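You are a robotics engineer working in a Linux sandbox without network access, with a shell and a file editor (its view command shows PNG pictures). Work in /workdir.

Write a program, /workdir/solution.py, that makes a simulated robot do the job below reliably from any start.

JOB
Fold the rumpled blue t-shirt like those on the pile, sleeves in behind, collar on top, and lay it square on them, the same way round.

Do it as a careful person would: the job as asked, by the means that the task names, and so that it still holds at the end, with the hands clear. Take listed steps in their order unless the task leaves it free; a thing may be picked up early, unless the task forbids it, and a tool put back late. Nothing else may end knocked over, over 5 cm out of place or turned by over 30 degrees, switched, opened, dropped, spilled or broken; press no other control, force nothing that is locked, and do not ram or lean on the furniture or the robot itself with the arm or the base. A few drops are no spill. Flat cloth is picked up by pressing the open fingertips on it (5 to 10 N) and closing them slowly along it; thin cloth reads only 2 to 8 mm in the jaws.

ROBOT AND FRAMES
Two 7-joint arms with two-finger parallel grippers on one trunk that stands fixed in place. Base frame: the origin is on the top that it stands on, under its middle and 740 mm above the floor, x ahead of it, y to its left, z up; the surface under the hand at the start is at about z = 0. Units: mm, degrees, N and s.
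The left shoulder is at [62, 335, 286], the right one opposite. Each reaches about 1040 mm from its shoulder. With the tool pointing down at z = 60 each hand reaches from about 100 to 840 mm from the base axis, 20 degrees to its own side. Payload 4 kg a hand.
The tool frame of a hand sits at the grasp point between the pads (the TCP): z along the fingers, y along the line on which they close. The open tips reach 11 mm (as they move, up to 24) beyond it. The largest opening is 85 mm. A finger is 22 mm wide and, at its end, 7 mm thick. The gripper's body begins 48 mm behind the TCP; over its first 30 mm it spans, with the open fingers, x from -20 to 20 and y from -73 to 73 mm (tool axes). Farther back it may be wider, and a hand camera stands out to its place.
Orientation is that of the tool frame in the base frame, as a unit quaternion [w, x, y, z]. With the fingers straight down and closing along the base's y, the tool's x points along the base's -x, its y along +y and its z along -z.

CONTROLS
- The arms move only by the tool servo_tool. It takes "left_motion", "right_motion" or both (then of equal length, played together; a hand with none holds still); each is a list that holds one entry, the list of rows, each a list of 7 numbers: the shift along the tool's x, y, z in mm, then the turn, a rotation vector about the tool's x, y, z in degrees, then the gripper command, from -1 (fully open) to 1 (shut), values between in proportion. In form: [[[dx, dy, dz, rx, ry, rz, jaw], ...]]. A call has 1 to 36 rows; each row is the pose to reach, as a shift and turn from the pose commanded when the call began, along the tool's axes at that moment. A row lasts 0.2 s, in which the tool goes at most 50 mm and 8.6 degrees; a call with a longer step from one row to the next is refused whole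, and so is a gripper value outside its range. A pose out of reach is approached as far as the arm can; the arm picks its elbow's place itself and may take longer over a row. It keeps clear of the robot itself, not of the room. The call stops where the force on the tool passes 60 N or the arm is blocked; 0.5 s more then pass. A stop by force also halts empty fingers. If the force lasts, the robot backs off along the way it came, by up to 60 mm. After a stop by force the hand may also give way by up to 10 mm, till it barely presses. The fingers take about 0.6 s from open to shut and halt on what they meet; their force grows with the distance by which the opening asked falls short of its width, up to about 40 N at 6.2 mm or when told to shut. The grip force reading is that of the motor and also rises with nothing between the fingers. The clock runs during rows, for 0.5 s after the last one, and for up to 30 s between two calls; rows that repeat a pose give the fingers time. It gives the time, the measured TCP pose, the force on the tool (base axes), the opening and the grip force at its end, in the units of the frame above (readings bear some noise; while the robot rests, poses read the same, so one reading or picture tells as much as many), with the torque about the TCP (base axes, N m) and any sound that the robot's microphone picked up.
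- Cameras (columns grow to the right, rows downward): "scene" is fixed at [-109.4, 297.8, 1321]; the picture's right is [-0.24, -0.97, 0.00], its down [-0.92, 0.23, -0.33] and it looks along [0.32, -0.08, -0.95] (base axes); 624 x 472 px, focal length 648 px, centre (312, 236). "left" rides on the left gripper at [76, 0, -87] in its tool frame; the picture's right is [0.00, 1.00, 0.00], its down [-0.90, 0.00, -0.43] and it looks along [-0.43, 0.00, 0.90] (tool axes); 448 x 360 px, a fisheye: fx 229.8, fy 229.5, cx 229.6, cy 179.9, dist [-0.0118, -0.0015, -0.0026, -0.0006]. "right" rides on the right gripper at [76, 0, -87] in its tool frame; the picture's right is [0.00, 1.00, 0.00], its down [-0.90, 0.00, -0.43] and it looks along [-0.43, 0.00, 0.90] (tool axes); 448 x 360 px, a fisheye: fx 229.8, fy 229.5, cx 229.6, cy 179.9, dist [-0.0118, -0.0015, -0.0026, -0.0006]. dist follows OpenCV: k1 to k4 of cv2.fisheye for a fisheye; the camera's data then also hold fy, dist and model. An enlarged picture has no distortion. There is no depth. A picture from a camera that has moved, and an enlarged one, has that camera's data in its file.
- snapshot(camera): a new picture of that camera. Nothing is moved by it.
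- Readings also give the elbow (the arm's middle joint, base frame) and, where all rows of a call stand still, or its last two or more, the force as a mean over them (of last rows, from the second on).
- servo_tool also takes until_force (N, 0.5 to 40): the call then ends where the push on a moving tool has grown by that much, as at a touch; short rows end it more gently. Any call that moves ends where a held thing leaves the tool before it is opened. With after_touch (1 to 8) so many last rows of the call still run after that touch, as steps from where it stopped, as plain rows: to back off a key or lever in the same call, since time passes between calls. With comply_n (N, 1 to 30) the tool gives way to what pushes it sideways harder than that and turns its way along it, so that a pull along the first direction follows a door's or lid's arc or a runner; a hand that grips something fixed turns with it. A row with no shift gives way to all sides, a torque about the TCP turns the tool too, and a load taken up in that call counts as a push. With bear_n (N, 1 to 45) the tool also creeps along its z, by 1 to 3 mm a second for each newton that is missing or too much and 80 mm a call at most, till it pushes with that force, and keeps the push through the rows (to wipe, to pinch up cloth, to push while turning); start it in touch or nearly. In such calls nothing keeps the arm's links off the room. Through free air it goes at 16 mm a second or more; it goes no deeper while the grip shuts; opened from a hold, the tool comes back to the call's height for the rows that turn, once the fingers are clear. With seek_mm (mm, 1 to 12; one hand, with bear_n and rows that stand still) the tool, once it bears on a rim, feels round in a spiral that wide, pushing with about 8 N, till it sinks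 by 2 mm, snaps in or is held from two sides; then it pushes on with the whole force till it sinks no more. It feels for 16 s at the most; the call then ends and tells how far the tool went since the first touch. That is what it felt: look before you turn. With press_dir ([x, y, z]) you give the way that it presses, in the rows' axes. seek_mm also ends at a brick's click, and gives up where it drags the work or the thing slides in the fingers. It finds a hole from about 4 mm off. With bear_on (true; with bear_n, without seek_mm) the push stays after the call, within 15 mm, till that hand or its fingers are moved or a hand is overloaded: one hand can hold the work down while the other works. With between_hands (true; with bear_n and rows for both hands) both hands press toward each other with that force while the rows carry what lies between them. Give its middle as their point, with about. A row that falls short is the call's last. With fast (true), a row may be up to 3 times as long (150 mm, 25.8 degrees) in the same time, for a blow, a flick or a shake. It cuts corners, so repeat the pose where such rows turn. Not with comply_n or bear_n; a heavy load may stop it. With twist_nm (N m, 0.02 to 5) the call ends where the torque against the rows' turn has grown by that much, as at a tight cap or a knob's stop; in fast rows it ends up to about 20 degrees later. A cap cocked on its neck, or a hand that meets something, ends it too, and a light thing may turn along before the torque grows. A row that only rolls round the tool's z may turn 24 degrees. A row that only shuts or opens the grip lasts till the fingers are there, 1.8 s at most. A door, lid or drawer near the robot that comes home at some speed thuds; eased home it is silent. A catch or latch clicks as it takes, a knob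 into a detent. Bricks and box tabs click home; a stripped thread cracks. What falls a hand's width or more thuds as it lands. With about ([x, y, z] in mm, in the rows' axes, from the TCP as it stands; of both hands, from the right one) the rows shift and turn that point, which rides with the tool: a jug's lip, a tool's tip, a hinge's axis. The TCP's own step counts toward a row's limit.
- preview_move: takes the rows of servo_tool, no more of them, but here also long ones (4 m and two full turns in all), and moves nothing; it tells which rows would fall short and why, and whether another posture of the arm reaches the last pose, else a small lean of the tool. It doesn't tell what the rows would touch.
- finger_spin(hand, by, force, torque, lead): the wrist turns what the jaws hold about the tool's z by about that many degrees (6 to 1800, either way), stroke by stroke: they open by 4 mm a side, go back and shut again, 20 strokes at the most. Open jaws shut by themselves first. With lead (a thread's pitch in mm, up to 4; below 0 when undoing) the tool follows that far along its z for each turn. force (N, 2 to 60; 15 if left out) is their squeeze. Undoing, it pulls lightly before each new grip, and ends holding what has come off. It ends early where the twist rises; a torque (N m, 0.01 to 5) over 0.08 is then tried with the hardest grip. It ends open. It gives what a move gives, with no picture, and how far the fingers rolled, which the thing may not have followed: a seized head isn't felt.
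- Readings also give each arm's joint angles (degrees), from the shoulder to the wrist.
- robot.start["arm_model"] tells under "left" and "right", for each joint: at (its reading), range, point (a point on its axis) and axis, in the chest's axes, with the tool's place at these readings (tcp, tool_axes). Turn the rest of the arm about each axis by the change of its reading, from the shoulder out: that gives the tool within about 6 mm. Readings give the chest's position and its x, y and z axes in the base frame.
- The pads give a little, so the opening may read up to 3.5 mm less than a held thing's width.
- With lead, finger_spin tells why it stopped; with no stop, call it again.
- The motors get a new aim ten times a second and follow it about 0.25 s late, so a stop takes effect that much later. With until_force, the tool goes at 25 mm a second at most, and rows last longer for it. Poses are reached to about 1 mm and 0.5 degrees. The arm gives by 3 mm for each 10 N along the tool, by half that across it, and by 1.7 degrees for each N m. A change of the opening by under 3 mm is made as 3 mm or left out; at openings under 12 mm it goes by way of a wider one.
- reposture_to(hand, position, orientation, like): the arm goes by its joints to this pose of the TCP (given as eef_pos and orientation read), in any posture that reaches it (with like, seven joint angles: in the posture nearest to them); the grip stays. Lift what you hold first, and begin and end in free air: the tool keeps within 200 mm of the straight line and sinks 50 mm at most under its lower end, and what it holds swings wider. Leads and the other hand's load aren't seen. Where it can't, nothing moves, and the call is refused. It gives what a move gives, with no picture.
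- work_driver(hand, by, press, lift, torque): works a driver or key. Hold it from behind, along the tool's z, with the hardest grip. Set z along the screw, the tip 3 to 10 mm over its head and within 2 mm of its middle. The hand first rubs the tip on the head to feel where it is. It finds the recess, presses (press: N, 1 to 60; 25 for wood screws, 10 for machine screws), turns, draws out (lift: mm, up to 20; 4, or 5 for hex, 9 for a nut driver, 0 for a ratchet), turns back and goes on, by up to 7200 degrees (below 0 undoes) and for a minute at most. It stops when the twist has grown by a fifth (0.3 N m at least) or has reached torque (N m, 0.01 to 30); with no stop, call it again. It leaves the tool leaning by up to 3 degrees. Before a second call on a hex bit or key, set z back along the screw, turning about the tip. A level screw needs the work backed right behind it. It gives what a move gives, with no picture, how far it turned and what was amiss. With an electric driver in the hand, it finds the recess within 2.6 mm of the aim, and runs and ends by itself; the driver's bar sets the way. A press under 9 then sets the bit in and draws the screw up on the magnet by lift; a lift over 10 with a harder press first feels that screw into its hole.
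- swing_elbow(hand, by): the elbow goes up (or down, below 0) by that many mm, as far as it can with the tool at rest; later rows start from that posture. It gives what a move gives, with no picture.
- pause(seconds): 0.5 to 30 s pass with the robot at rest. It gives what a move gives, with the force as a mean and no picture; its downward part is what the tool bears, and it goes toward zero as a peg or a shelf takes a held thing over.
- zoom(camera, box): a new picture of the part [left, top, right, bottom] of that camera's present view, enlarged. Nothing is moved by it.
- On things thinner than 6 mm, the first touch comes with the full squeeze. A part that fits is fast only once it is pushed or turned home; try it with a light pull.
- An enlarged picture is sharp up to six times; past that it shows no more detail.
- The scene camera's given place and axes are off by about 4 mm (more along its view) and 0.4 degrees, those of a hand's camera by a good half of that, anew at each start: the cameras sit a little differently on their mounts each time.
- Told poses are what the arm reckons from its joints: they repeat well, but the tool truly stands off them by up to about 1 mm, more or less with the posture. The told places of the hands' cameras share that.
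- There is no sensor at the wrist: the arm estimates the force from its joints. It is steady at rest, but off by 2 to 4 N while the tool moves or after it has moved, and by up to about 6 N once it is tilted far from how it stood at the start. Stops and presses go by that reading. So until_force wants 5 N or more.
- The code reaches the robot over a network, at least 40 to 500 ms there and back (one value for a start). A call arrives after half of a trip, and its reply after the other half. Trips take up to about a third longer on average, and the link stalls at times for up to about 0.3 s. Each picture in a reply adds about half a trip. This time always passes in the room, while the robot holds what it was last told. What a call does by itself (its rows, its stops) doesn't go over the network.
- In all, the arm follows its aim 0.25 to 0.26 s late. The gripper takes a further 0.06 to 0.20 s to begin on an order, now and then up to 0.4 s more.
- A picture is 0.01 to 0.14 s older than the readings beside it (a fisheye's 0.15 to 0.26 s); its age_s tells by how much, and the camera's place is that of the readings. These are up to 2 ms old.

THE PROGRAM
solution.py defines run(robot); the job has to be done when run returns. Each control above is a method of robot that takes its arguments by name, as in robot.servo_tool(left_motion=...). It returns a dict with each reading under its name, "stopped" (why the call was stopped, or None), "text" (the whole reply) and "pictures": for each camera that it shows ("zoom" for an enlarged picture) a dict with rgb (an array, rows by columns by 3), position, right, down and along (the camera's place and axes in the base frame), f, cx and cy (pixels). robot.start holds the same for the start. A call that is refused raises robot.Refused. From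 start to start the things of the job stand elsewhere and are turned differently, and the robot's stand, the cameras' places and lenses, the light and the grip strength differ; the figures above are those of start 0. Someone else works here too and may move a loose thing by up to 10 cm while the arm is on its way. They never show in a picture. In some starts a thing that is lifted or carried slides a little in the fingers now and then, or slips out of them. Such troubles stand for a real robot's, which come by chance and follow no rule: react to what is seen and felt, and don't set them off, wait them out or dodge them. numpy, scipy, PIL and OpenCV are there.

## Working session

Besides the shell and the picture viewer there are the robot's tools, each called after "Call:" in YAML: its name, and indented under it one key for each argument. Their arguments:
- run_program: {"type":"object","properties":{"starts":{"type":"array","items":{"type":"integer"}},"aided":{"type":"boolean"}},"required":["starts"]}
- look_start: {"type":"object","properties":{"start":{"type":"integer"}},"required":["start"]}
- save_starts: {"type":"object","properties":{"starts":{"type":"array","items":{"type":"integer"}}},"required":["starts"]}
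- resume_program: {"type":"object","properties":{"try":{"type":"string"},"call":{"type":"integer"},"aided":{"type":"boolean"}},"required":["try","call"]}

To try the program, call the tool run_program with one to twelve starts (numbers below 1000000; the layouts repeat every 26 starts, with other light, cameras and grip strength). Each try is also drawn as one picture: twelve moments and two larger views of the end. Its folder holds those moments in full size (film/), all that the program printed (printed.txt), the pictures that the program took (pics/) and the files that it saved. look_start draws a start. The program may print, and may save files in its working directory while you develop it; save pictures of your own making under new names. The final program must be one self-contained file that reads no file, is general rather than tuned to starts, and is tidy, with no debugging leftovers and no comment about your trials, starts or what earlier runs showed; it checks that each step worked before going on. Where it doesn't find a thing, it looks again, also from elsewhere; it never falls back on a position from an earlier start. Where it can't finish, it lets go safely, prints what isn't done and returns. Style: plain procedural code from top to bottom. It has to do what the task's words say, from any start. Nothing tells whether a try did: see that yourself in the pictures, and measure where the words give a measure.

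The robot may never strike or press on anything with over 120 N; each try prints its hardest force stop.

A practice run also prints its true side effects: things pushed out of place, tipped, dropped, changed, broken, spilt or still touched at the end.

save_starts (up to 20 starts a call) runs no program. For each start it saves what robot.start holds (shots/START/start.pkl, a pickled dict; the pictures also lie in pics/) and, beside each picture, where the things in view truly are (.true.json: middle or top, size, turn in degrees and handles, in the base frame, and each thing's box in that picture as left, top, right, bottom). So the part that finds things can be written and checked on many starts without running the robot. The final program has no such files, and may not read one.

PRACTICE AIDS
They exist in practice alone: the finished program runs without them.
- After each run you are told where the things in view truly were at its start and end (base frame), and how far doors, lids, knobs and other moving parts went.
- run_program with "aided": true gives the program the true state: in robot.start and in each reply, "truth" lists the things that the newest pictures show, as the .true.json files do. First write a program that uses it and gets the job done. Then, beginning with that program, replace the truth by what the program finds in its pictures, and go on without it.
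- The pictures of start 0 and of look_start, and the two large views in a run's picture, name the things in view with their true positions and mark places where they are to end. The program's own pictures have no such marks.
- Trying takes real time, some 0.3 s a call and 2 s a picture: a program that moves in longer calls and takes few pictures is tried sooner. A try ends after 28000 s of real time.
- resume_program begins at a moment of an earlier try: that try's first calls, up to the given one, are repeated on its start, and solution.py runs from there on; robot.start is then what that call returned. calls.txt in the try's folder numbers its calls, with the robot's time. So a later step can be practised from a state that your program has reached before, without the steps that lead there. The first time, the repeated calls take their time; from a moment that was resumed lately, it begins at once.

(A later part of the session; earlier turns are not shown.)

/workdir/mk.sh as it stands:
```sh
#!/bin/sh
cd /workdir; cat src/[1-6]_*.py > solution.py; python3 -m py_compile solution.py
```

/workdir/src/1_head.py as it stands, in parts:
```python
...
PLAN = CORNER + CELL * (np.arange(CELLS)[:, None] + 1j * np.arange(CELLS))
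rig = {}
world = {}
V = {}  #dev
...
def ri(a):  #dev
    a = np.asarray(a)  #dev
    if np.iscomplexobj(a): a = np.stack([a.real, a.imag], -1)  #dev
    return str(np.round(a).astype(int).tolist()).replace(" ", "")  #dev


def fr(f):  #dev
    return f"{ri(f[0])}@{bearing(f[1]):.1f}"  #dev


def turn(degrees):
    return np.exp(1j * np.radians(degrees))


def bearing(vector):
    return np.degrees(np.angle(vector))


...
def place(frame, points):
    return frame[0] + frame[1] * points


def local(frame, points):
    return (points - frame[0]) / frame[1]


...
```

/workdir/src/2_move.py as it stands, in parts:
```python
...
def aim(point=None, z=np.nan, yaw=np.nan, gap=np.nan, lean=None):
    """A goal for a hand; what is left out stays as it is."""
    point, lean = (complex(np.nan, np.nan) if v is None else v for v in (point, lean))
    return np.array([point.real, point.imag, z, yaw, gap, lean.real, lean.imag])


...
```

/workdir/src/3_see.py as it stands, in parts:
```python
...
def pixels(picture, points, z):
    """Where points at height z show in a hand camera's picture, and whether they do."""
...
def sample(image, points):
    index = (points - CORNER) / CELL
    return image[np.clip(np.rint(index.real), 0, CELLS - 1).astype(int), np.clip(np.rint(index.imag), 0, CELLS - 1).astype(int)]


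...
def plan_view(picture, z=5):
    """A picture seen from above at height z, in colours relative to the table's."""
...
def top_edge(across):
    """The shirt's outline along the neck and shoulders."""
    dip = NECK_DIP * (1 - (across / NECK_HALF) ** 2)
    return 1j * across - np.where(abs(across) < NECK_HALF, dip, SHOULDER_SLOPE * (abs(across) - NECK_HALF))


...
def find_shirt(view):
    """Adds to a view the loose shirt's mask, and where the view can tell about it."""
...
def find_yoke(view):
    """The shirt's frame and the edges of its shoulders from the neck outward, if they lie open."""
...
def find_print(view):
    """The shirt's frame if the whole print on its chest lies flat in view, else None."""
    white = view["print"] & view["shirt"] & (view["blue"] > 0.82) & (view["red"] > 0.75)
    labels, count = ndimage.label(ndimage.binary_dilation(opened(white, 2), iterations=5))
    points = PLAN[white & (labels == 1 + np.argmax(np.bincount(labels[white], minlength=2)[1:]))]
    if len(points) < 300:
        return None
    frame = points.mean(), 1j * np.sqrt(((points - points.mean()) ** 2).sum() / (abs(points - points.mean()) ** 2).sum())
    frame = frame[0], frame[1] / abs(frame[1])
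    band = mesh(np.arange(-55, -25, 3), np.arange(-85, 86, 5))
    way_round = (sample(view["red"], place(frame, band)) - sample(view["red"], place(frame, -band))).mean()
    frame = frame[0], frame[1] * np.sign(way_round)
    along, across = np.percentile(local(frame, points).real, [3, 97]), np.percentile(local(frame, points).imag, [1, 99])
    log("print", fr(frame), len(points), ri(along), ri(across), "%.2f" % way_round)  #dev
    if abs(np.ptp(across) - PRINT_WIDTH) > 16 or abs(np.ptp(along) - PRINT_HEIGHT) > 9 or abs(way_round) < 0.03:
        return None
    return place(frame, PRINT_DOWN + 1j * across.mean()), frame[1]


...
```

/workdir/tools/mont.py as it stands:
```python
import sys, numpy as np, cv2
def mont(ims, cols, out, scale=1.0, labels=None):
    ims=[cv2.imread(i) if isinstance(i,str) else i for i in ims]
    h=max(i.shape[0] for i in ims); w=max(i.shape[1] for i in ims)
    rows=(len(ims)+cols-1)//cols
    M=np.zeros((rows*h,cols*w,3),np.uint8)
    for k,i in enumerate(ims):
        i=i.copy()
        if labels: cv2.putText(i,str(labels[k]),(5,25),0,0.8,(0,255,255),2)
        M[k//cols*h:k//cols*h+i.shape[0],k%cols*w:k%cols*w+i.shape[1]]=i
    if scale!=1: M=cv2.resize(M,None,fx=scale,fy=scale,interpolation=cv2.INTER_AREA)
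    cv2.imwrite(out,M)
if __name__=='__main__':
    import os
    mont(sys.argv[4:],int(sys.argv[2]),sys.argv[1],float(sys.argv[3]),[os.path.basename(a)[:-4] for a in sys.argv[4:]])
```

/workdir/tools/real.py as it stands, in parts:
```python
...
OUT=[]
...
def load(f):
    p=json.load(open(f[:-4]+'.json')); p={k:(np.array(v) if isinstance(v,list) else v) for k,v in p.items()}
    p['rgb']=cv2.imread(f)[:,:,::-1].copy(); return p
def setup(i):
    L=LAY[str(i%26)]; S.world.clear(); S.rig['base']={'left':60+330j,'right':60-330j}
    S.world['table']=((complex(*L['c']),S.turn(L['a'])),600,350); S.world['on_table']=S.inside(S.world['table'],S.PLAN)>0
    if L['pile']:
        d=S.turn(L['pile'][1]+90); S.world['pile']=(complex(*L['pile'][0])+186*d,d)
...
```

View /workdir/runs/008_start17/film.png

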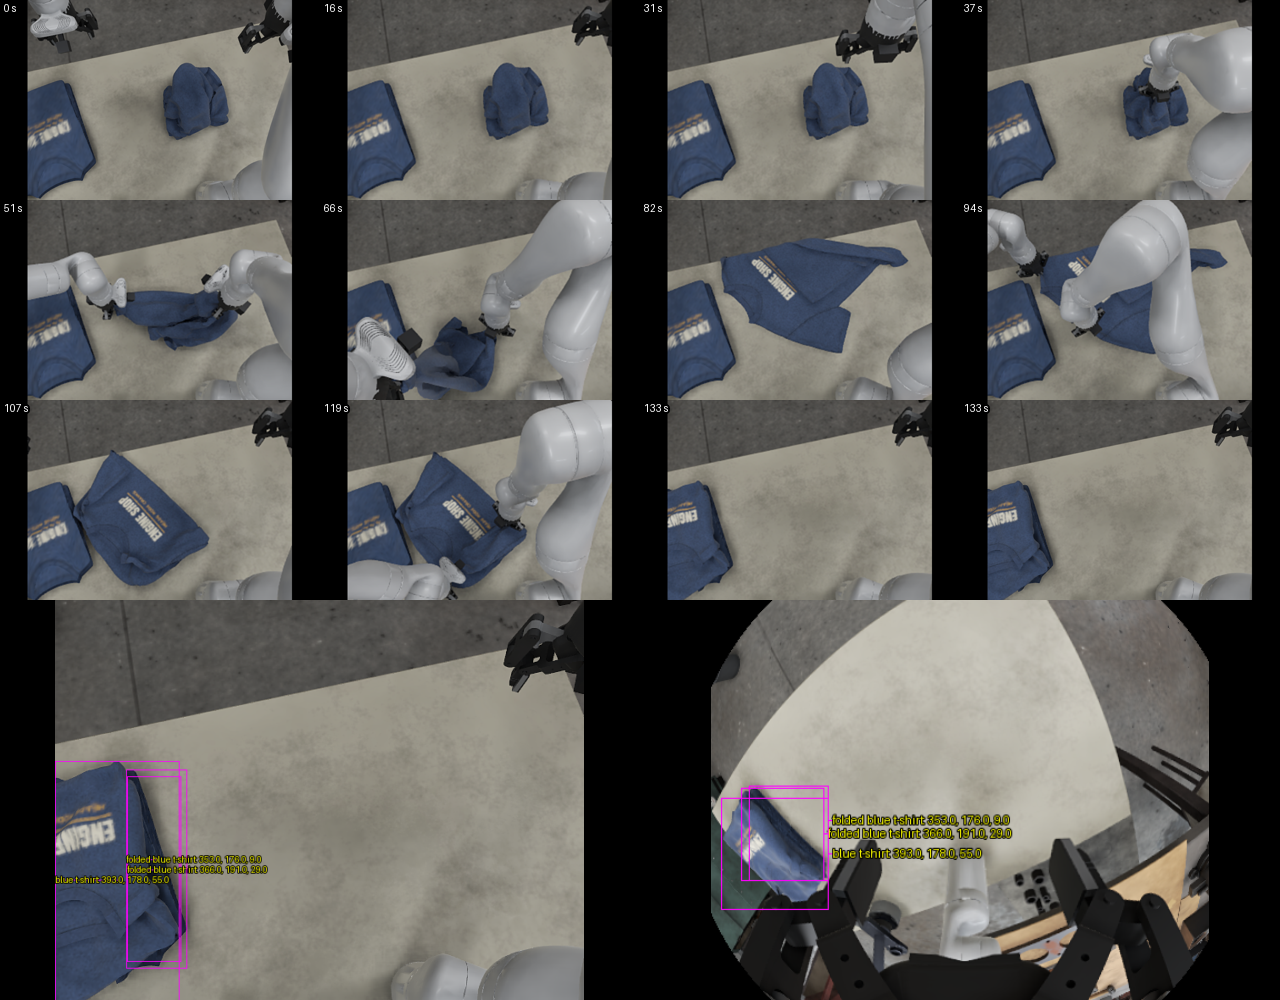

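View /workdir/start0/pics/000_scene.png

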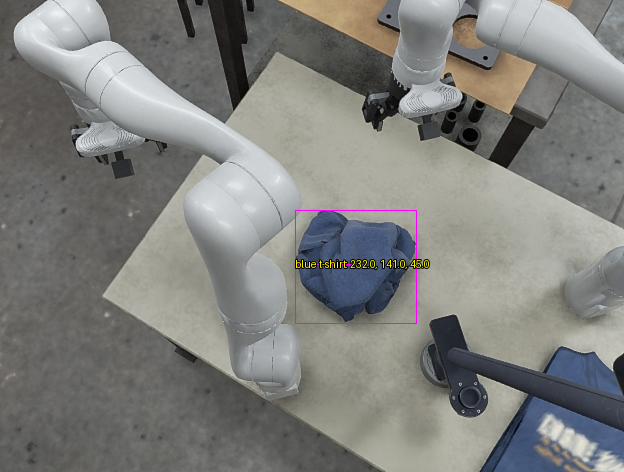

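```bash
cd /workdir; cat tools/layouts.json | head -c 3000; echo; cat tools/mock.py; cat tools/plans.py; cat tools/real.py; cat tools/looks.py
```

```text
{"0": {"c": [130.10764773832474, -22.627416997969533], "a": 45, "heap": [232.0, 141.0], "pile": null}, "1": {"c": [295.57063453597686, -151.32085117392114], "a": -45, "heap": [164.0, -104.0], "pile": [[498.0, -450.0], -28.0]}, "2": {"c": [292.0, -182.00000000000003], "a": 90, "heap": [332.0, -387.0], "pile": [[383.0, 169.0], 104.0]}, "3": {"c": [65.05382386916237, -28.284271247461902], "a": 45, "heap": [169.0, 120.0], "pile": null}, "4": {"c": [292.0, -174.00000000000003], "a": 90, "heap": [402.0, -306.0], "pile": [[377.0, 154.0], 95.0]}, "5": {"c": [198.0, -216.0], "a": 90, "heap": [205.0, -102.0], "pile": null}, "6": {"c": [227.68838354206832, -154.14927829866733], "a": -45, "heap": [136.0, -112.0], "pile": [[441.0, -369.0], -33.0]}, "7": {"c": [298.3990616607231, -154.14927829866735], "a": -45, "heap": [191.0, -79.0], "pile": [[493.0, -412.0], -56.0]}, "8": {"c": [299.8132752230961, -158.39191898578662], "a": -45, "heap": [213.0, -97.0], "pile": [[462.0, -513.0], -43.0]}, "9": {"c": [56.568542494923804, -16.97056274847715], "a": 45, "heap": [172.0, 158.0], "pile": null}, "10": {"c": [289.99999999999994, -560.0], "a": 90, "heap": [349.0, -368.0], "pile": [[379.0, 175.0], 98.0]}, "11": {"c": [265.87214972614186, -107.4802307403552], "a": -45, "heap": [146.0, -102.0], "pile": [[471.0, -412.0], -55.0]}, "12": {"c": [299.8132752230962, -152.73506473629425], "a": -45, "heap": [211.0, -77.0], "pile": [[506.0, -375.0], -50.0]}, "13": {"c": [263.0437226013957, -115.96551211459378], "a": -45, "heap": [140.0, -100.0], "pile": [[506.0, -367.0], -51.0]}, "14": {"c": [56.5685424949238, -22.627416997969522], "a": 45, "heap": [203.0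, 139.0], "pile": null}, "15": {"c": [250.0, -224.00000000000003], "a": 90, "heap": [163.0, -62.0], "pile": [[244.0, -606.0], -86.0]}, "16": {"c": [298.3990616607231, -154.14927829866735], "a": -45, "heap": [122.0, -142.0], "pile": [[502.0, -415.0], -45.0]}, "17": {"c": [288.0, -184.00000000000003], "a": 90, "heap": [392.0, -363.0], "pile": [[370.0, 181.0], 101.0]}, "18": {"c": [296.98484809834997, -152.73506473629425], "a": -45, "heap": [192.0, -131.0], "pile": [[467.0, -438.0], -28.0]}, "19": {"c": [295.57063453597686, -151.32085117392114], "a": -45, "heap": [183.0, -101.0], "pile": [[499.0, -373.0], -56.0]}, "20": {"c": [223.445742854949, -164.048773235279], "a": -45, "heap": [132.0, -112.0], "pile": [[467.0, -420.0], -31.0]}, "21": {"c": [48.083261120685236, -56.5685424949238], "a": -45, "heap": [257.0, -150.0], "pile": null}, "22": {"c": [298.3990616607231, -151.32085117392114], "a": -45, "heap": [157.0, -18.0], "pile": [[467.0, -388.0], -23.0]}, "23": {"c": [200.0, -222.0], "a": 90, "heap": [174.0, -49.0], "pile": null}, "24": {"c": [50.91168824543143, -59.39696961966999], "a": -45, "heap": [271.0, -133.0], "pile": null}, "25": {"c": [302.64170234784234, -144.24978336205567], "a": -45, "heap": [170.0, -145.0], "pile": [[476.0, -463.0], -36.0]}}
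# rough stand-in for the robot: single-layer cloth without self contact, kinematic arms, flat rendering
import sys,os,pickle,json,time,numpy as np,cv2,mujoco
sys.path[:0]=['/workdir/tools','/workdir']
from scipy.spatial.transform import Rotation as Rot
from cloth import pattern
from kin import Arm
from geo import project
H=('left','right'); LAY=json.load(open('/workdir/tools/layouts.json')); LAY['10']['c']=[290,-180]
for i,p in {0:[[-200,-200],-135],3:[[-195,-205],-140],9:[[-260,-215],-135],14:[[-220,-200],-130],21:[[-200,200],-45],24:[[-200,190],-50],5:[[145,-620],-90],23:[[90,-600],-92]}.items():
    if not LAY[str(i)]['pile']: LAY[str(i)]['pile']=p
if os.path.exists('/workdir/tools/piles.json'):
    for i,p in json.load(open('/workdir/tools/piles.json')).items(): LAY[i]['pile']=p
def seg(a,b,c,d):
    t=np.linspace(0,1,9)[:,None]; return np.linalg.norm((a+t*(b-a))[:,None]-(c+t*(d-c))[None],axis=-1).min()
class Refused(Exception): pass
class Robot:
    Refused=Refused
    def __init__(s,i,young=1.2e4):
        s.start=pickle.load(open(f'/workdir/shots/{i%26}/start.pkl','rb')); s.r=dict(s.start); s.L=L=LAY[str(i%26)]; s.rng=np.random.default_rng(i); s.film=[]; s.warn=[]
        s.P,s.T=pattern(33); n=s.n=len(s.P); pc,py=L['pile']; s.pc=complex(*pc); s.pd=np.exp(1j*np.radians(py+90)); s.tc=complex(*L['c']); s.td=np.exp(1j*np.radians(L['a']))
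        q=(s.P[:,0]+1j*(s.P[:,1]-330))*np.exp(2j*np.pi*s.rng.random())+complex(*L['heap'])
        bodies=''.join(f'<body name="b{k}" pos="{q[k].real/1e3} {q[k].imag/1e3} 0.05"><joint type="slide" axis="1 0 0"/><joint type="slide" axis="0 1 0"/><joint type="slide" axis="0 0 1"/><geom size="0.004" mass="{0.16/n}" contype="0" conaffinity="1" friction="0.6" solref="0.01 1"/></body>' for k in range(n))
        s.m=m=mujoco.MjModel.from_xml_string(f'''<mujoco><size memory="60M"/><option timestep="0.005" solver="CG" iterations="30" tolerance="1e-5" jacobian="sparse"/>
<worldbody><geom type="plane" size="3 3 .1" friction="0.6" conaffinity="0"/><geom type="box" size=".186 .143 .039" pos="{pc[0]/1e3} {pc[1]/1e3} 0" euler="0 0 {py+90}" friction="0.6" conaffinity="0"/>{bodies}</worldbody>
<deformable><flex name="c" dim="2" radius="0.002" body="{' '.join(f'b{k}' for k in range(n))}" vertex="{' '.join(['0']*3*n)}" element="{' '.join(map(str,s.T.ravel()))}"><contact contype="0" conaffinity="0" selfcollide="none" internal="false"/>
<elasticity young="{young}" poisson="0" thickness="0.006" elastic2d="bend"/></flex></deformable><equality><flex flex="c" solref="0.01 1" solimp="0.97 0.99 0.001"/></equality></mujoco>''')
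        s.d=mujoco.MjData(m); m.dof_damping[:]=0.16/n*4; s.x0=np.c_[q.real,q.imag,q.real*0+50]; s.pins={h:{} for h in H}; s.layer=np.zeros(n); s.clock=0; s.M0=m.dof_M0.copy()
        s.arm={h:Arm(s.start,h) for h in H}; s.q={h:np.array(s.start[h+'_joint angles'],float) for h in H}; s.gap={h:85 for h in H}
        s.pose={h:(np.array(s.r[h+'_eef_pos'],float),Rot.from_quat(np.roll(s.r[h+'_orientation'],-1))) for h in H}
        k=int(np.argmin(np.linalg.norm(s.P-[s.rng.normal()*50,330+s.rng.normal()*50],axis=1))); s.pins['left']={k:np.zeros(3)}; s.mass(); hp=np.array(L['heap'],float)
        for z,tt,j in((550,2,0),(550,1,0),(250,1.2,25),(130,.6,25),(20,.6,0)): s.step({'left':np.r_[hp+s.rng.normal(size=2)*j,z]},tt)
        s.pins['left']={}; s.mass(); s.step({},0.6); x=s.X(); s.d.qpos[:]+=np.tile(np.r_[hp-(x[:,:2].max(0)+x[:,:2].min(0))/2,0],n)/1e3; s.heap=True
    def X(s): return s.x0+s.d.qpos.reshape(-1,3)*1e3
    def mass(s):
        s.m.dof_M0[:]=s.M0; s.m.dof_armature[:]=0
        for h in H:
            for k in s.pins[h]: s.m.dof_M0[3*k:3*k+3]=100; s.m.dof_armature[3*k:3*k+3]=100
    def floor(s,p):
        q=(p[...,0]+1j*p[...,1]-s.pc)/s.pd; return 39.*((abs(q.real)<186)&(abs(q.imag)<143))
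    def step(s,tips,T):
        N=int(round(T/0.005)); x=s.X(); idx=[];v=[]
        for h,p in tips.items():
            for k,o in s.pins[h].items(): idx.append(k); v.append((p+o-x[k])/1e3/T)
        if idx: s.frozen=False
        if getattr(s,'frozen',0): return
        if not idx and abs(s.d.qvel).max()<0.01 and s.clock: return
        for j in range(N):
            if idx: s.d.qvel.reshape(-1,3)[idx]=v
            mujoco.mj_step(s.m,s.d)
        s.clock+=1; x=s.X(); h=x[:,2]-s.floor(x); s.layer=np.where(h>14,s.clock+h/50,s.layer)
    def tip(s,h): return s.pose[h][0]+s.pose[h][1].apply([0,0,24])
    def grip(s,h,g):
        if g>1 and s.pins[h]:
            s.pins[h]={}; s.mass()
            if getattr(s,'taut',None) is not None and not any(s.pins.values()) and os.environ.get('IDEAL'):
                a,b=[complex(*s.tip(k)[:2]) for k in H]; mid=(a+b)/2; u=(a-b)/abs(a-b); n=1j*u*np.sign(((s.taut-mid)/(1j*u)).real)
                sg=1 if s.rng.random()<.7 else -1; Q=(s.P[:,0]*(1 if s.rng.random()<.5 else -1)+1j*s.P[:,1]-(-349+189j))/(.784+.621j); z=mid+sg*u*(379-Q.real)+n*(abs(Q.imag)-80)
                x=np.c_[z.real,z.imag,z.real*0]; x[:,2]=s.floor(x)+5; s.d.qpos[:]=((x-s.x0)/1e3).ravel(); s.d.qvel[:]=0; s.layer=s.clock+(Q.imag>0)*1.; s.frozen=True
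            if not any(s.pins.values()): s.taut=None
        if g<1<s.gap[h]:
            p=s.tip(h); x=s.X(); e=s.pose[h][1].inv().apply(x-p); dist=np.hypot(e[:,0],e[:,1]*0.7); ok=np.where((dist<27)&(abs(x[:,2]-p[2])<(90 if s.heap else 30)))[0]
            if len(ok):
                if s.heap: ok=[ok[np.argmax(s.layer[ok])]]; s.heap=False
                pick=[]
                for k in sorted(ok,key=lambda k:dist[k]):
                    if all(np.linalg.norm(s.P[k]-s.P[j])>70 for j in pick): pick.append(k)
                s.pins[h]={k:np.r_[(x[k]-p)[:2],0] for k in pick}; s.mass(); s.say('grip',h,[s.P[k].round().tolist() for k in pick])
        s.gap[h]=g
    def say(s,*a): print('   MOCK',*a,file=open('log.txt','a'))
    def check(s,hs):
        W={}; pts={}
        for h in H:
            if h in hs:
                s.q[h],e=s.arm[h].ik(s.pose[h][0],s.pose[h][1].as_matrix(),s.q[h],it=12,margin=1); W['ik '+h]=(-e*300,-8)
            p,R,P,A=s.arm[h].fk(s.q[h]); pts[h]=[P[1],P[3],P[5],s.tip(h)]
            W['mast '+h]=(min(seg(a,b,np.array([-25,0,0.]),np.array([-25,0,900.])) for a,b in zip(pts[h],pts[h][1:])),85)
        W['arms']=(min(seg(a,b,c,d) for a,b in zip(pts['left'],pts['left'][1:]) for c,d in zip(pts['right'],pts['right'][1:])),130)
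        x=s.X(); q=(x[:,0]+1j*x[:,1]-s.tc)/s.td; W['off table']=(-((abs(q.real)>600)|(abs(q.imag)>350)).mean()*100,-25)
        for k,(v,lim) in W.items():
            if v<lim: s.w[k]=min(s.w.get(k,1e9),round(v))
    def reply(s,dt,stopped=None):
        s.r['t']=round(s.r['t']+dt,1); s.r['stopped']=stopped; s.r['text']=''
        for h in H:
            s.r[h+'_eef_pos']=s.pose[h][0].tolist(); s.r[h+'_orientation']=np.roll(s.pose[h][1].as_quat(),1).tolist(); s.r[h+'_joint angles']=s.q[h].tolist()
            s.r[h+'_opening']=5.0 if s.pins[h] else round(s.gap[h],1)
        return dict(s.r)
    def servo_tool(s,fast=False,bear_n=None,until_force=None,**kw):
        rows={h:np.array(kw[h+'_motion'][0]) for h in H if h+'_motion' in kw}; k=3 if fast else 1; s.w={}; stopped=None
        assert not(fast and bear_n) and len({len(r) for r in rows.values()})==1
        for h,r in rows.items():
            assert 0<len(r)<=36 and np.isfinite(r).all(); a=np.vstack([np.zeros(7),r]); R=Rot.from_rotvec(a[:,3:6],degrees=True)
            if np.linalg.norm(np.diff(a[:,:3],axis=0),axis=1).max()>50*k or np.degrees((R[:-1].inv()*R[1:]).magnitude()).max()>8.6*k: s.say('STEP TOO LONG'); raise Refused('step')
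        if bear_n:
            for h in rows: p=s.tip(h); s.pose[h][0][2]+=s.floor(p)+3-p[2]
        p0=dict(s.pose)
        for i in range(len(r)):
            for h in rows: s.pose[h]=(p0[h][0]+p0[h][1].apply(rows[h][i,:3]),p0[h][1]*Rot.from_rotvec(rows[h][i,3:6],degrees=True))
            s.step({h:s.tip(h) for h in H},0.2)
            for h in rows: s.grip(h,(1-rows[h][i,6])*42.5)
            s.check(rows)
            if all(s.pins.values()):
                x=s.X(); e=max(np.linalg.norm(x[a]-x[b])-np.linalg.norm(s.P[a]-s.P[b]) for a in s.pins['left'] for b in s.pins['right'])
                if e>0 and until_force: stopped='touch'; break
                if e>25: s.w['overstretch']=round(e)
        s.step({h:s.tip(h) for h in H},0.6)
        if until_force: s.taut=complex(*(s.tip('left')+s.tip('right'))[:2])/2
        if s.w: s.say('WARN',s.w); s.warn.append(s.w)
        return s.reply(0.2*(i+1)+0.8+(1.8 if bear_n else 0),stopped)
    def pause(s,seconds): s.step({h:s.tip(h) for h in H},seconds); return s.reply(seconds)
    def reposture_to(s,hand,position,orientation,like=None):
        s.pose[hand]=(np.array(position),Rot.from_quat(np.roll(orientation,-1))); s.q[hand]=s.arm[hand].ik(position,s.pose[hand][1].as_matrix(),like)[0]; return s.reply(8)
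    def render(s,p,shape):
        c,r=np.meshgrid(np.arange(shape[1])-p['cx'],np.arange(shape[0])-p['cy']); rr=np.hypot(c,r)/p['f']+1e-9
        th=rr*(1+0.0135*rr*rr) if 'model' in p else np.arctan(rr); k=np.sin(th)/rr/p['f']
        D=(c*k)[...,None]*p['right']+(r*k)[...,None]*p['down']+np.cos(th)[...,None]*p['along']
        def hit(z): t=(z-p['position'][2])/np.minimum(D[...,2],-1e-3); return complex(*p['position'][:2])+t*(D[...,0]+1j*D[...,1])
        im=np.full((*shape,3),(110,105,100),np.uint8); g=hit(0); q=(g-s.tc)/s.td; im[(abs(q.real)<600)&(abs(q.imag)<350)]=(200,195,170)
        for b in(0,-70,60+330j,60-330j): im[abs(g-b)<46]=(60,62,70) if abs(b)<100 else (225,225,225)
        for z in(5,20,35):
            q=(hit(z)-s.pc)/s.pd-186; a=abs(q.imag); im[(q.real>-372)&(a<143)&(q.real<-np.where(a<73,25*(1-(a/73)**2),.473*(a-73)))]=(75,100,155) if z>30 else (50,65,110)
        im[(abs(q.real+200)<25)&(a<110)]=(225,220,215)
        x=s.X(); uv=project(p,x); L=s.layer[s.T].mean(1)
        for t in s.T[np.argsort(L)]:
            if abs(uv[t]).max()>1500 or np.ptp(uv[t],axis=0).max()>200: continue
            nrm=np.cross(x[t[1]]-x[t[0]],x[t[2]]-x[t[0]]); up=nrm@(p['position']-x[t[0]])>0; m=s.P[t].mean(0); sh=0.7+0.3*abs(nrm[2])/np.linalg.norm(nrm)
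            col=np.array((225,220,215) if up and abs(m[0])<115 and 165<m[1]<215 else (70,90,140) if up else (60,85,130))*sh
            cv2.fillConvexPoly(im,np.int32(uv[t]*16),col.tolist(),8,4)
        return im
    def snapshot(s,camera):
        if camera=='scene':
            p=dict(position=np.array([200,-100,3000.]),right=np.array([0,-1.,0]),down=np.array([-1.,0,0]),along=np.array([0,0,-1.]),f=600,cx=150,cy=140); im=p['rgb']=s.render(p,(280,300)); im=im[:,:,::-1].copy()
            for h in H: cv2.polylines(im,[np.int32(project(p,np.array([[60,330 if h=='left' else -330,0],s.tip(h)])))],False,(0,0,255) if s.pins[h] else (0,200,0))
            s.film.append(im)
        else:
            x,R=s.pose[camera]; p=dict(s.start['pictures'][camera],position=x+R.apply([76,0,-87]),right=R.apply([0,1,0]),down=R.apply([-.9027,0,-.4302]),along=R.apply([-.4302,0,.9027])); p['rgb']=s.render(p,(360,448))
        s.reply(0.3); return {'pictures':{camera:p}}
def one(i):
    import importlib,solution; importlib.reload(solution); d=f'/tmp/mock/{i}'; os.makedirs(d,exist_ok=True); os.chdir(d); open('log.txt','w'); t=time.time()
    r=Robot(i); solution.run(r); r.snapshot('scene')
    from mont import mont
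    mont(r.film,8,'film.png'); x=r.X(); q=(x[:,0]+1j*x[:,1]-r.pc)/r.pd; W={}
    for w in r.warn:
        for k,v in w.items(): W[k]=min(W.get(k,1e9),v)
    L=open('log.txt').read()
    return f"{i} t={r.r['t']} real={time.time()-t:.0f} along {q.real.min()+186:.0f} {q.real.max()-186:.0f} across {q.imag.min()+143:.0f} {q.imag.max()-143:.0f} spread {L.count('spread')} L1 {L.count('length fold')} L2 {L.count('side fold')} trouble {L.count('TROUBLE')} {W}"
if __name__=='__main__':
    from multiprocessing import Pool
    with Pool(2) as p:
        for r in p.imap(one,[int(a) for a in sys.argv[1:]]): print(r,flush=True)
import sys,os; sys.path[:0]=['/workdir/tools','/workdir']
import numpy as np,cv2,solution as S,time
from mock import LAY
from mont import mont
os.chdir('/tmp'); open('log.txt','w')
class Stop(Exception): pass
bf=S.best_frame; got=[]
def spy(c):
    r=bf(c); got.append(r); return r
S.best_frame=spy
def stop(*a,**k): raise Stop
S.move=S.pinch=stop; S.face_up=lambda v,f:UP
def px(z): z=np.atleast_1d(z); return np.int32(np.c_[(560-z.imag)/3.5,(850-z.real)/3.5])
def poly(im,z,col,closed=True): cv2.polylines(im,[px(np.array(z))],closed,col,1)
ims=[];lab=[]
for i in sys.argv[1:]:
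    L=LAY[i]; d=S.turn(L['pile'][1]+90); S.world.update(pile=(complex(*L['pile'][0])+186*d,d),table=((complex(*L['c']),S.turn(L['a'])),600,350))
    S.rig.update(base={'left':60+330j,'right':60-330j},state={'left':S.aim(300+100j,300,0,0,0j),'right':S.aim(300-200j,300,0,0,0j)})
    im=np.full((360,410,3),255,np.uint8); poly(im,S.place(S.world['table'][0],np.array([600+350j,600-350j,-600-350j,-600+350j])),(0,0,0))
    poly(im,S.place(S.world['pile'],np.r_[S.top_edge(np.linspace(-143,143,20)),-372+143j,-372-143j]),(150,0,0))
    for b in(0,-80,60+330j,60-330j): cv2.circle(im,px(b)[0].tolist(),14,(0,0,0),1)
    im2=im.copy(); txt=''
    got.clear(); t=time.time()
    try: S.spread(700,'left')
    except Stop: pass
    k=np.argmin([g[1] for g in got]); f=got[k][0]; side=(1,-1)[k]; txt+=f' {got[k][1]:.0f}'
    sh=np.array([379j,-190+344j,-319+280j,-410+166j,-443+24j,-433-168j,-320-186j,-296-140j,-379j])
    poly(im,S.place(f,sh if side>0 else sh.conj()),(0,0,255)); poly(im,S.place(f,sh.conj() if side>0 else sh),(0,160,0))
    for sg in(1,-1): cv2.arrowedLine(im,px(S.place(f,-450+sg*350j))[0].tolist(),px(S.place(f,-80+sg*350j))[0].tolist(),(0,0,0),1)
    for UP,col in((True,(0,0,255)),(False,(0,160,0))):
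        got.clear()
        try: S.fold_length({},(400+0j,1+0j))
        except Stop: pass
        f=got[0][0]; txt+=f' {got[0][1]:.0f}'; poly(im2,S.place(f,np.r_[S.top_edge(np.linspace(-245,245,30)),-372+245j,-372-245j]),col)
    for h,col in(('left',(255,0,255)),('right',(0,200,200))):
        got.clear()
        try: S.trail(h,780)
        except Exception: pass
        f=got[0][0]; txt+=f' {got[0][1]:.0f}'; cv2.arrowedLine(im2,px(f[0])[0].tolist(),px(S.place(f,330))[0].tolist(),col,2)
    ims+=[im,im2]; lab+=[i,txt]; print(i,txt,S.best_side(),round(time.time()-t,1))
mont(ims,4,'/workdir/view/a.png',1,lab)
# run the program's perception on saved pictures
import sys,json,glob,os,numpy as np,cv2
sys.path[:0]=['/workdir/tools','/workdir']
import solution as S
from mont import mont
LAY=json.load(open('/workdir/tools/layouts.json')); LAY['10']['c']=[290,-180]
OUT=[]
S.log=lambda *a: OUT.append(' '.join(map(str,a)))
def load(f):
    p=json.load(open(f[:-4]+'.json')); p={k:(np.array(v) if isinstance(v,list) else v) for k,v in p.items()}
    p['rgb']=cv2.imread(f)[:,:,::-1].copy(); return p
def setup(i):
    L=LAY[str(i%26)]; S.world.clear(); S.rig['base']={'left':60+330j,'right':60-330j}
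    S.world['table']=((complex(*L['c']),S.turn(L['a'])),600,350); S.world['on_table']=S.inside(S.world['table'],S.PLAN)>0
    if L['pile']:
        d=S.turn(L['pile'][1]+90); S.world['pile']=(complex(*L['pile'][0])+186*d,d)
def planrgb(p,z=5):
    c,r,seen=S.pixels(p,S.PLAN,z); im=cv2.remap(p['rgb'],c,r,cv2.INTER_LINEAR)[:,:,::-1].copy(); im[~seen]//=3; return im
def px(pts):
    q=(np.asarray(pts)-S.CORNER)/S.CELL; return np.int32(np.stack([q.imag,q.real],-1)*16)
def line(im,pts,col,closed=False): cv2.polylines(im,[px(pts)],closed,col,1,cv2.LINE_AA,4)
def crop(im,c,h=170):
    q=(c-S.CORNER)/S.CELL; return cv2.getRectSubPix(im,(2*h,2*h),(q.imag,q.real))[::-1,::-1].copy()
def outline(im,m,col):
    cs,_=cv2.findContours(m.astype(np.uint8),cv2.RETR_LIST,cv2.CHAIN_APPROX_NONE); cv2.drawContours(im,cs,-1,col,1)
if __name__=='__main__':
    ims=[];lab=[]
    for f in sys.argv[1:]:
        i=int(f.split('start')[1].split('/')[0]); setup(i); p=load(f); v=S.find_shirt(S.plan_view(p)); im=planrgb(p); OUT.clear()
        outline(im,v['shirt'],(0,255,0)); outline(im,v['print'],(0,0,255))
        ok=S.find_yoke(v)[0]; fr,ed=S.V['last']
        for e in ed: line(im,e,(0,255,255))
        print(i,OUT,ok is not None,fr and S.face_up(v,fr),fr and S.lengths(v,fr))
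        ims.append(crop(im,S.PLAN[v['shirt']].mean())); lab.append(i)
    mont([cv2.resize(i,None,fx=1,fy=1,interpolation=cv2.INTER_CUBIC) for i in ims],4,'/workdir/view/a.png',1.0,lab)
# plan views of the pictures on which a yoke search was made: looks.py RUN which starts...
import sys; sys.path[:0]=['/workdir/tools']
from real import *
import re
def snaps(d):
    # (file, following log lines) for each hand picture
    L=open(d+'/log.txt').read().split('\n'); fs={c:sorted(glob.glob(d+f'/pics/*_{c}.png'))[1:] for c in('left','right','scene')}; k={c:0 for c in fs}; out=[]
    for j,l in enumerate(L):
        m=re.match(r'\s+\d+ snap (\w+)',l)
        if m:
            c=m.group(1); nxt=[x for x in L[j+1:j+3] if not x.startswith(' ')]
            if k[c]<len(fs[c]): out.append((fs[c][k[c]],c,nxt[0] if nxt else ''))
            k[c]+=1
    return out
def draw(f,i,half=200,z=5,c=None):
    setup(i); p=load(f); v=S.find_shirt(S.plan_view(p)); im=planrgb(p,z)
    for b in (0,60+330j,60-330j): line(im,b+45*S.turn(np.arange(0,360,20)),(255,255,0),True)
    return crop(im,c if c is not None else S.PLAN[v['shirt']].mean() if v['shirt'].any() else 300-200j,half)
if __name__=='__main__':
    ims=[];lab=[]
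    for i in sys.argv[3:]:
        ys=[s for s in snaps(f'/workdir/runs/{sys.argv[1]}_start{i}') if s[2].startswith('yoke') and s[1]!='scene']
        for k in map(int,sys.argv[2].split(',')):
            if k<len(ys): ims.append(draw(ys[k][0],int(i))); lab.append(f'{i}.{k}')
    mont(ims,4 if len(ims)<=12 else 6,'/workdir/view/a.png',1.0 if len(ims)<=12 else 0.75,lab)
```

```bash
cd /workdir; cat > tools/lay.py <<'E'
import sys,os; sys.path[:0]=['/workdir/tools','/workdir']
import numpy as np,cv2,solution as S
from mock import LAY
from mont import mont
def px(z): z=np.atleast_1d(z); return np.int32(np.c_[(650-z.imag)/4,(850-z.real)/4])
def poly(im,z,col,closed=True): cv2.polylines(im,[px(np.array(z))],closed,col,1,cv2.LINE_AA)
def base(i):
    L=LAY[str(i)]; d=S.turn(L['pile'][1]+90); S.world.update(pile=(complex(*L['pile'][0])+186*d,d),table=((complex(*L['c']),S.turn(L['a'])),600,350))
    S.rig.update(base={'left':60+330j,'right':60-330j},state={'left':S.aim(300+100j,300,0,0,0j),'right':S.aim(300-200j,300,0,0,0j)})
    im=np.full((360,400,3),255,np.uint8)
    for b in (60+330j,60-330j):
        for r in (260,730): poly(im,b+r*S.turn(np.arange(0,360,5)),(215,215,215))
    poly(im,S.place(S.world['table'][0],np.array([600+350j,600-350j,-600-350j,-600+350j])),(0,0,0))
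    poly(im,S.place(S.world['pile'],np.r_[S.top_edge(np.linspace(-143,143,20)),-372+143j,-372-143j]),(150,0,0))
    for b in(0,-80,60+330j,60-330j): cv2.circle(im,px(b)[0].tolist(),12,(0,0,0),1)
    return im
if __name__=='__main__':
    mont([base(i) for i in sys.argv[1:]],4,'/workdir/view/a.png',1,sys.argv[1:])
E
python3 tools/lay.py 1 6 7 12 22 2 17 0 3 21 5 15
```

```text
(no output)
```

View /workdir/view/a.png

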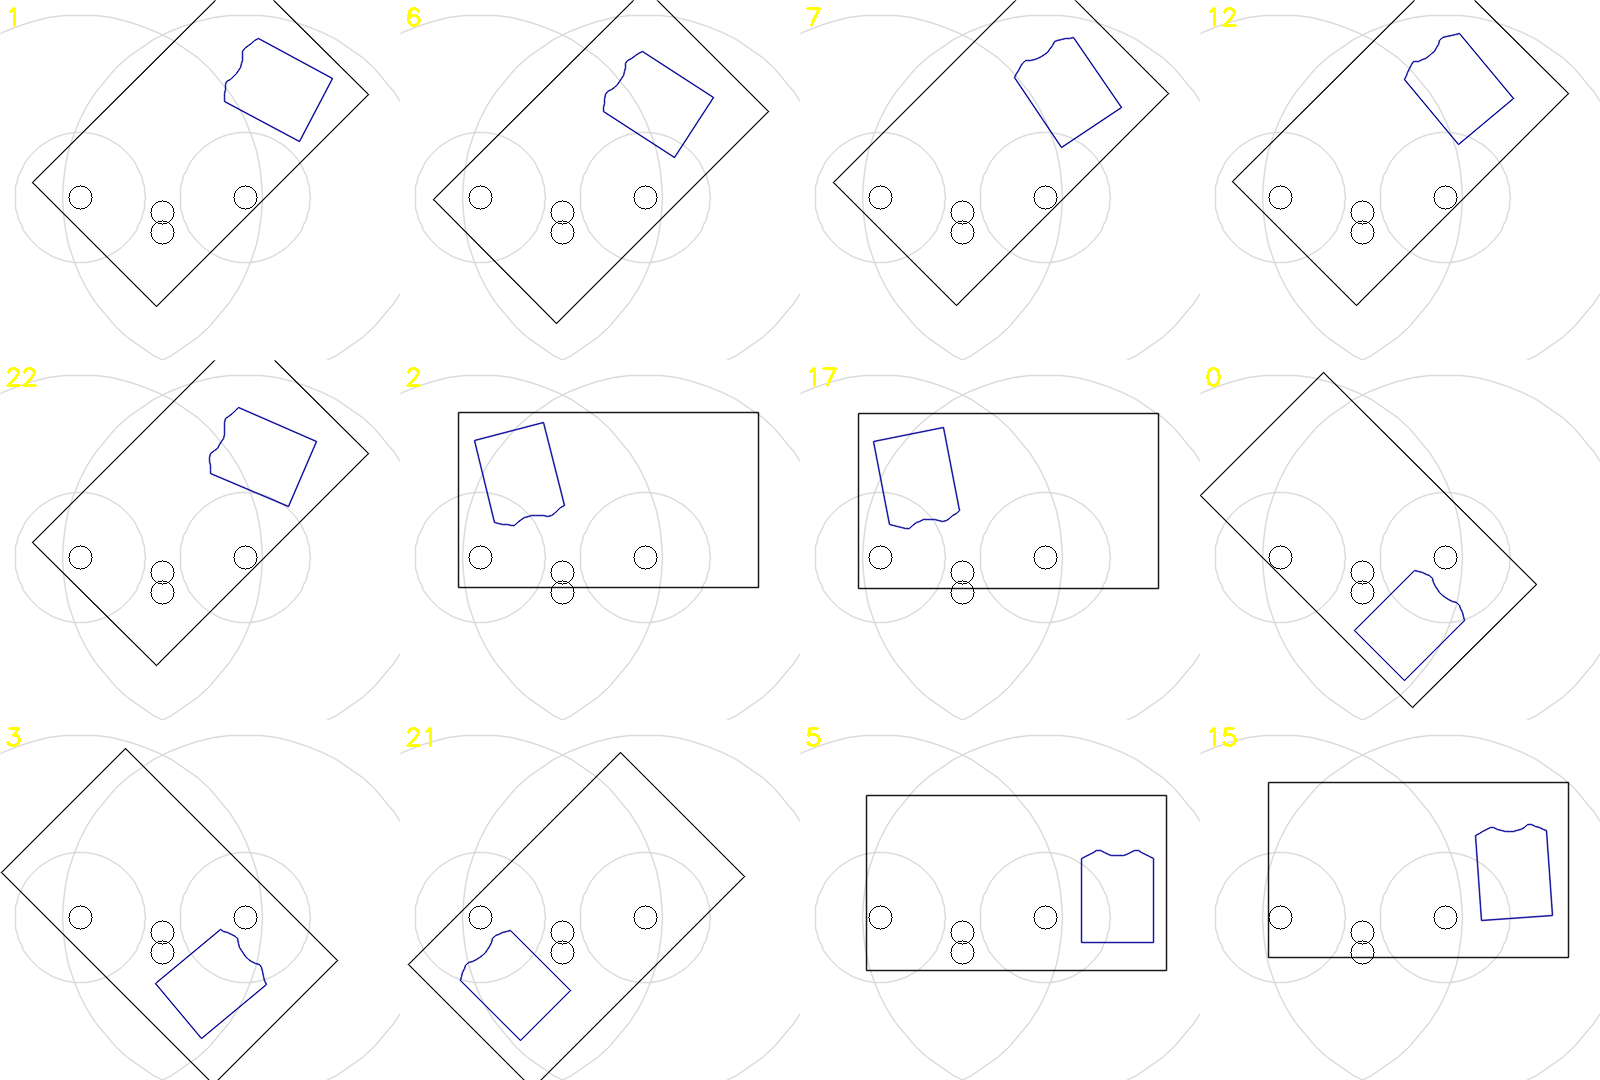

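```bash
cd /workdir; ./mk.sh; cat > tools/prints.py <<'E'
import sys; sys.path[:0]=['/workdir/tools']
from looks import *
fs=[]
for d in sorted(glob.glob('/workdir/runs/007_start*'))+sorted(glob.glob('/workdir/runs/008_start*')):
    i=int(d.split('start')[1])
    for f in sorted(glob.glob(d+'/pics/*_left.png')+glob.glob(d+'/pics/*_right.png')):
        setup(i); p=load(f)
        if p['along'][2]>-0.8: continue
        try: v=S.find_shirt(S.plan_view(p))
        except Exception as e: continue
        n=(v['print']&v['shirt']).sum()
        if n>650: fs.append((f,i,n))
print(fs)
json.dump([(f,i) for f,i,n in fs],open('/workdir/tools/prints.json','w'))
E
python3 tools/prints.py
```

```text
[('/workdir/runs/007_start2/pics/038_right.png', 2, np.int64(1853)), ('/workdir/runs/007_start28/pics/040_right.png', 28, np.int64(1638)), ('/workdir/runs/007_start30/pics/039_right.png', 30, np.int64(1092)), ('/workdir/runs/007_start36/pics/040_right.png', 36, np.int64(1685)), ('/workdir/runs/007_start4/pics/040_right.png', 4, np.int64(1601)), ('/workdir/runs/007_start43/pics/032_right.png', 43, np.int64(1930)), ('/workdir/runs/007_start54/pics/037_right.png', 54, np.int64(1901)), ('/workdir/runs/007_start69/pics/038_right.png', 69, np.int64(748)), ('/workdir/runs/008_start17/pics/043_right.png', 17, np.int64(1368)), ('/workdir/runs/008_start17/pics/052_left.png', 17, np.int64(1878)), ('/workdir/runs/008_start22/pics/038_left.png', 22, np.int64(1574)), ('/workdir/runs/008_start4/pics/059_left.png', 4, np.int64(1267))]
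```

```bash
cd /workdir; cat > tools/prints2.py <<'E'
import sys; sys.path[:0]=['/workdir/tools']
from looks import *
ims=[];lab=[]
for f,i in json.load(open('/workdir/tools/prints.json')):
    setup(i); p=load(f); v=S.find_shirt(S.plan_view(p)); OUT.clear()
    y,_=S.find_yoke(v); fr=S.find_print(v)
    print(i,[o for o in OUT if o.startswith('print')], y and fr and (S.ri(S.local(y,fr[0])),round(S.bearing(fr[1]/y[1]),1)), 'yoke' if y else '', 'print' if fr else '')
    c=S.PLAN[v['print']&v['shirt']].mean(); w=(y or fr or (0,1))[1]
    g=c+w*(-np.arange(-70,70,.7)[:,None]+1j*np.arange(-140,140,.7)*-1)
    cc,r,_=S.pixels(p,g,5); im=cv2.remap(p['rgb'],cc,r,cv2.INTER_CUBIC)[:,:,::-1].copy()
    m=cv2.cvtColor((S.sample(S.V['white'],g)*255).astype(np.uint8),cv2.COLOR_GRAY2BGR) if 'white' in S.V else im
    ims.append(np.vstack([im,m])); lab.append(i)
mont(ims,4,'/workdir/view/a.png',1,lab)
E
sed -i 's|^    labels, count = ndimage.label(ndimage.binary_dilation(opened(white, 2), iterations=5))|    V["white"] = white  #dev\n&|' src/3_see.py; ./mk.sh; python3 tools/prints2.py
```

```text
2 ['print [454,-264]@142.5 1183 [-19,19] [-100,93] 0.25'] ('[4,6]', np.float64(1.8)) yoke print
28 ['print [416,-262]@143.3 1102 [-18,18] [-104,93] 0.16'] ('[4,5]', np.float64(2.8)) yoke print
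30 ['print [467,-501]@42.5 1011 [-17,17] [-90,105] 0.00'] None yoke 
36 ['print [435,-274]@140.6 1110 [-19,19] [-96,89] 0.21'] ('[0,3]', np.float64(4.3)) yoke print
4 ['print [434,-287]@142.7 1101 [-18,18] [-100,94] 0.15'] ('[14,24]', np.float64(5.3)) yoke print
43 ['print [423,-324]@138.4 1359 [-42,23] [-100,93] 0.23'] None yoke 
54 ['print [429,-292]@141.0 1292 [-27,21] [-99,94] 0.23'] None yoke 
69 ['print [488,-531]@39.3 669 [-13,14] [-80,114] 0.00'] None yoke 
17 ['print [517,-164]@122.1 971 [-15,15] [-110,96] 0.05'] ('[13,11]', np.float64(3.1)) yoke print
17 ['print [363,-164]@118.2 1198 [-20,19] [-98,97] 0.26'] None  print
22 [] None  
4 [] None  
```

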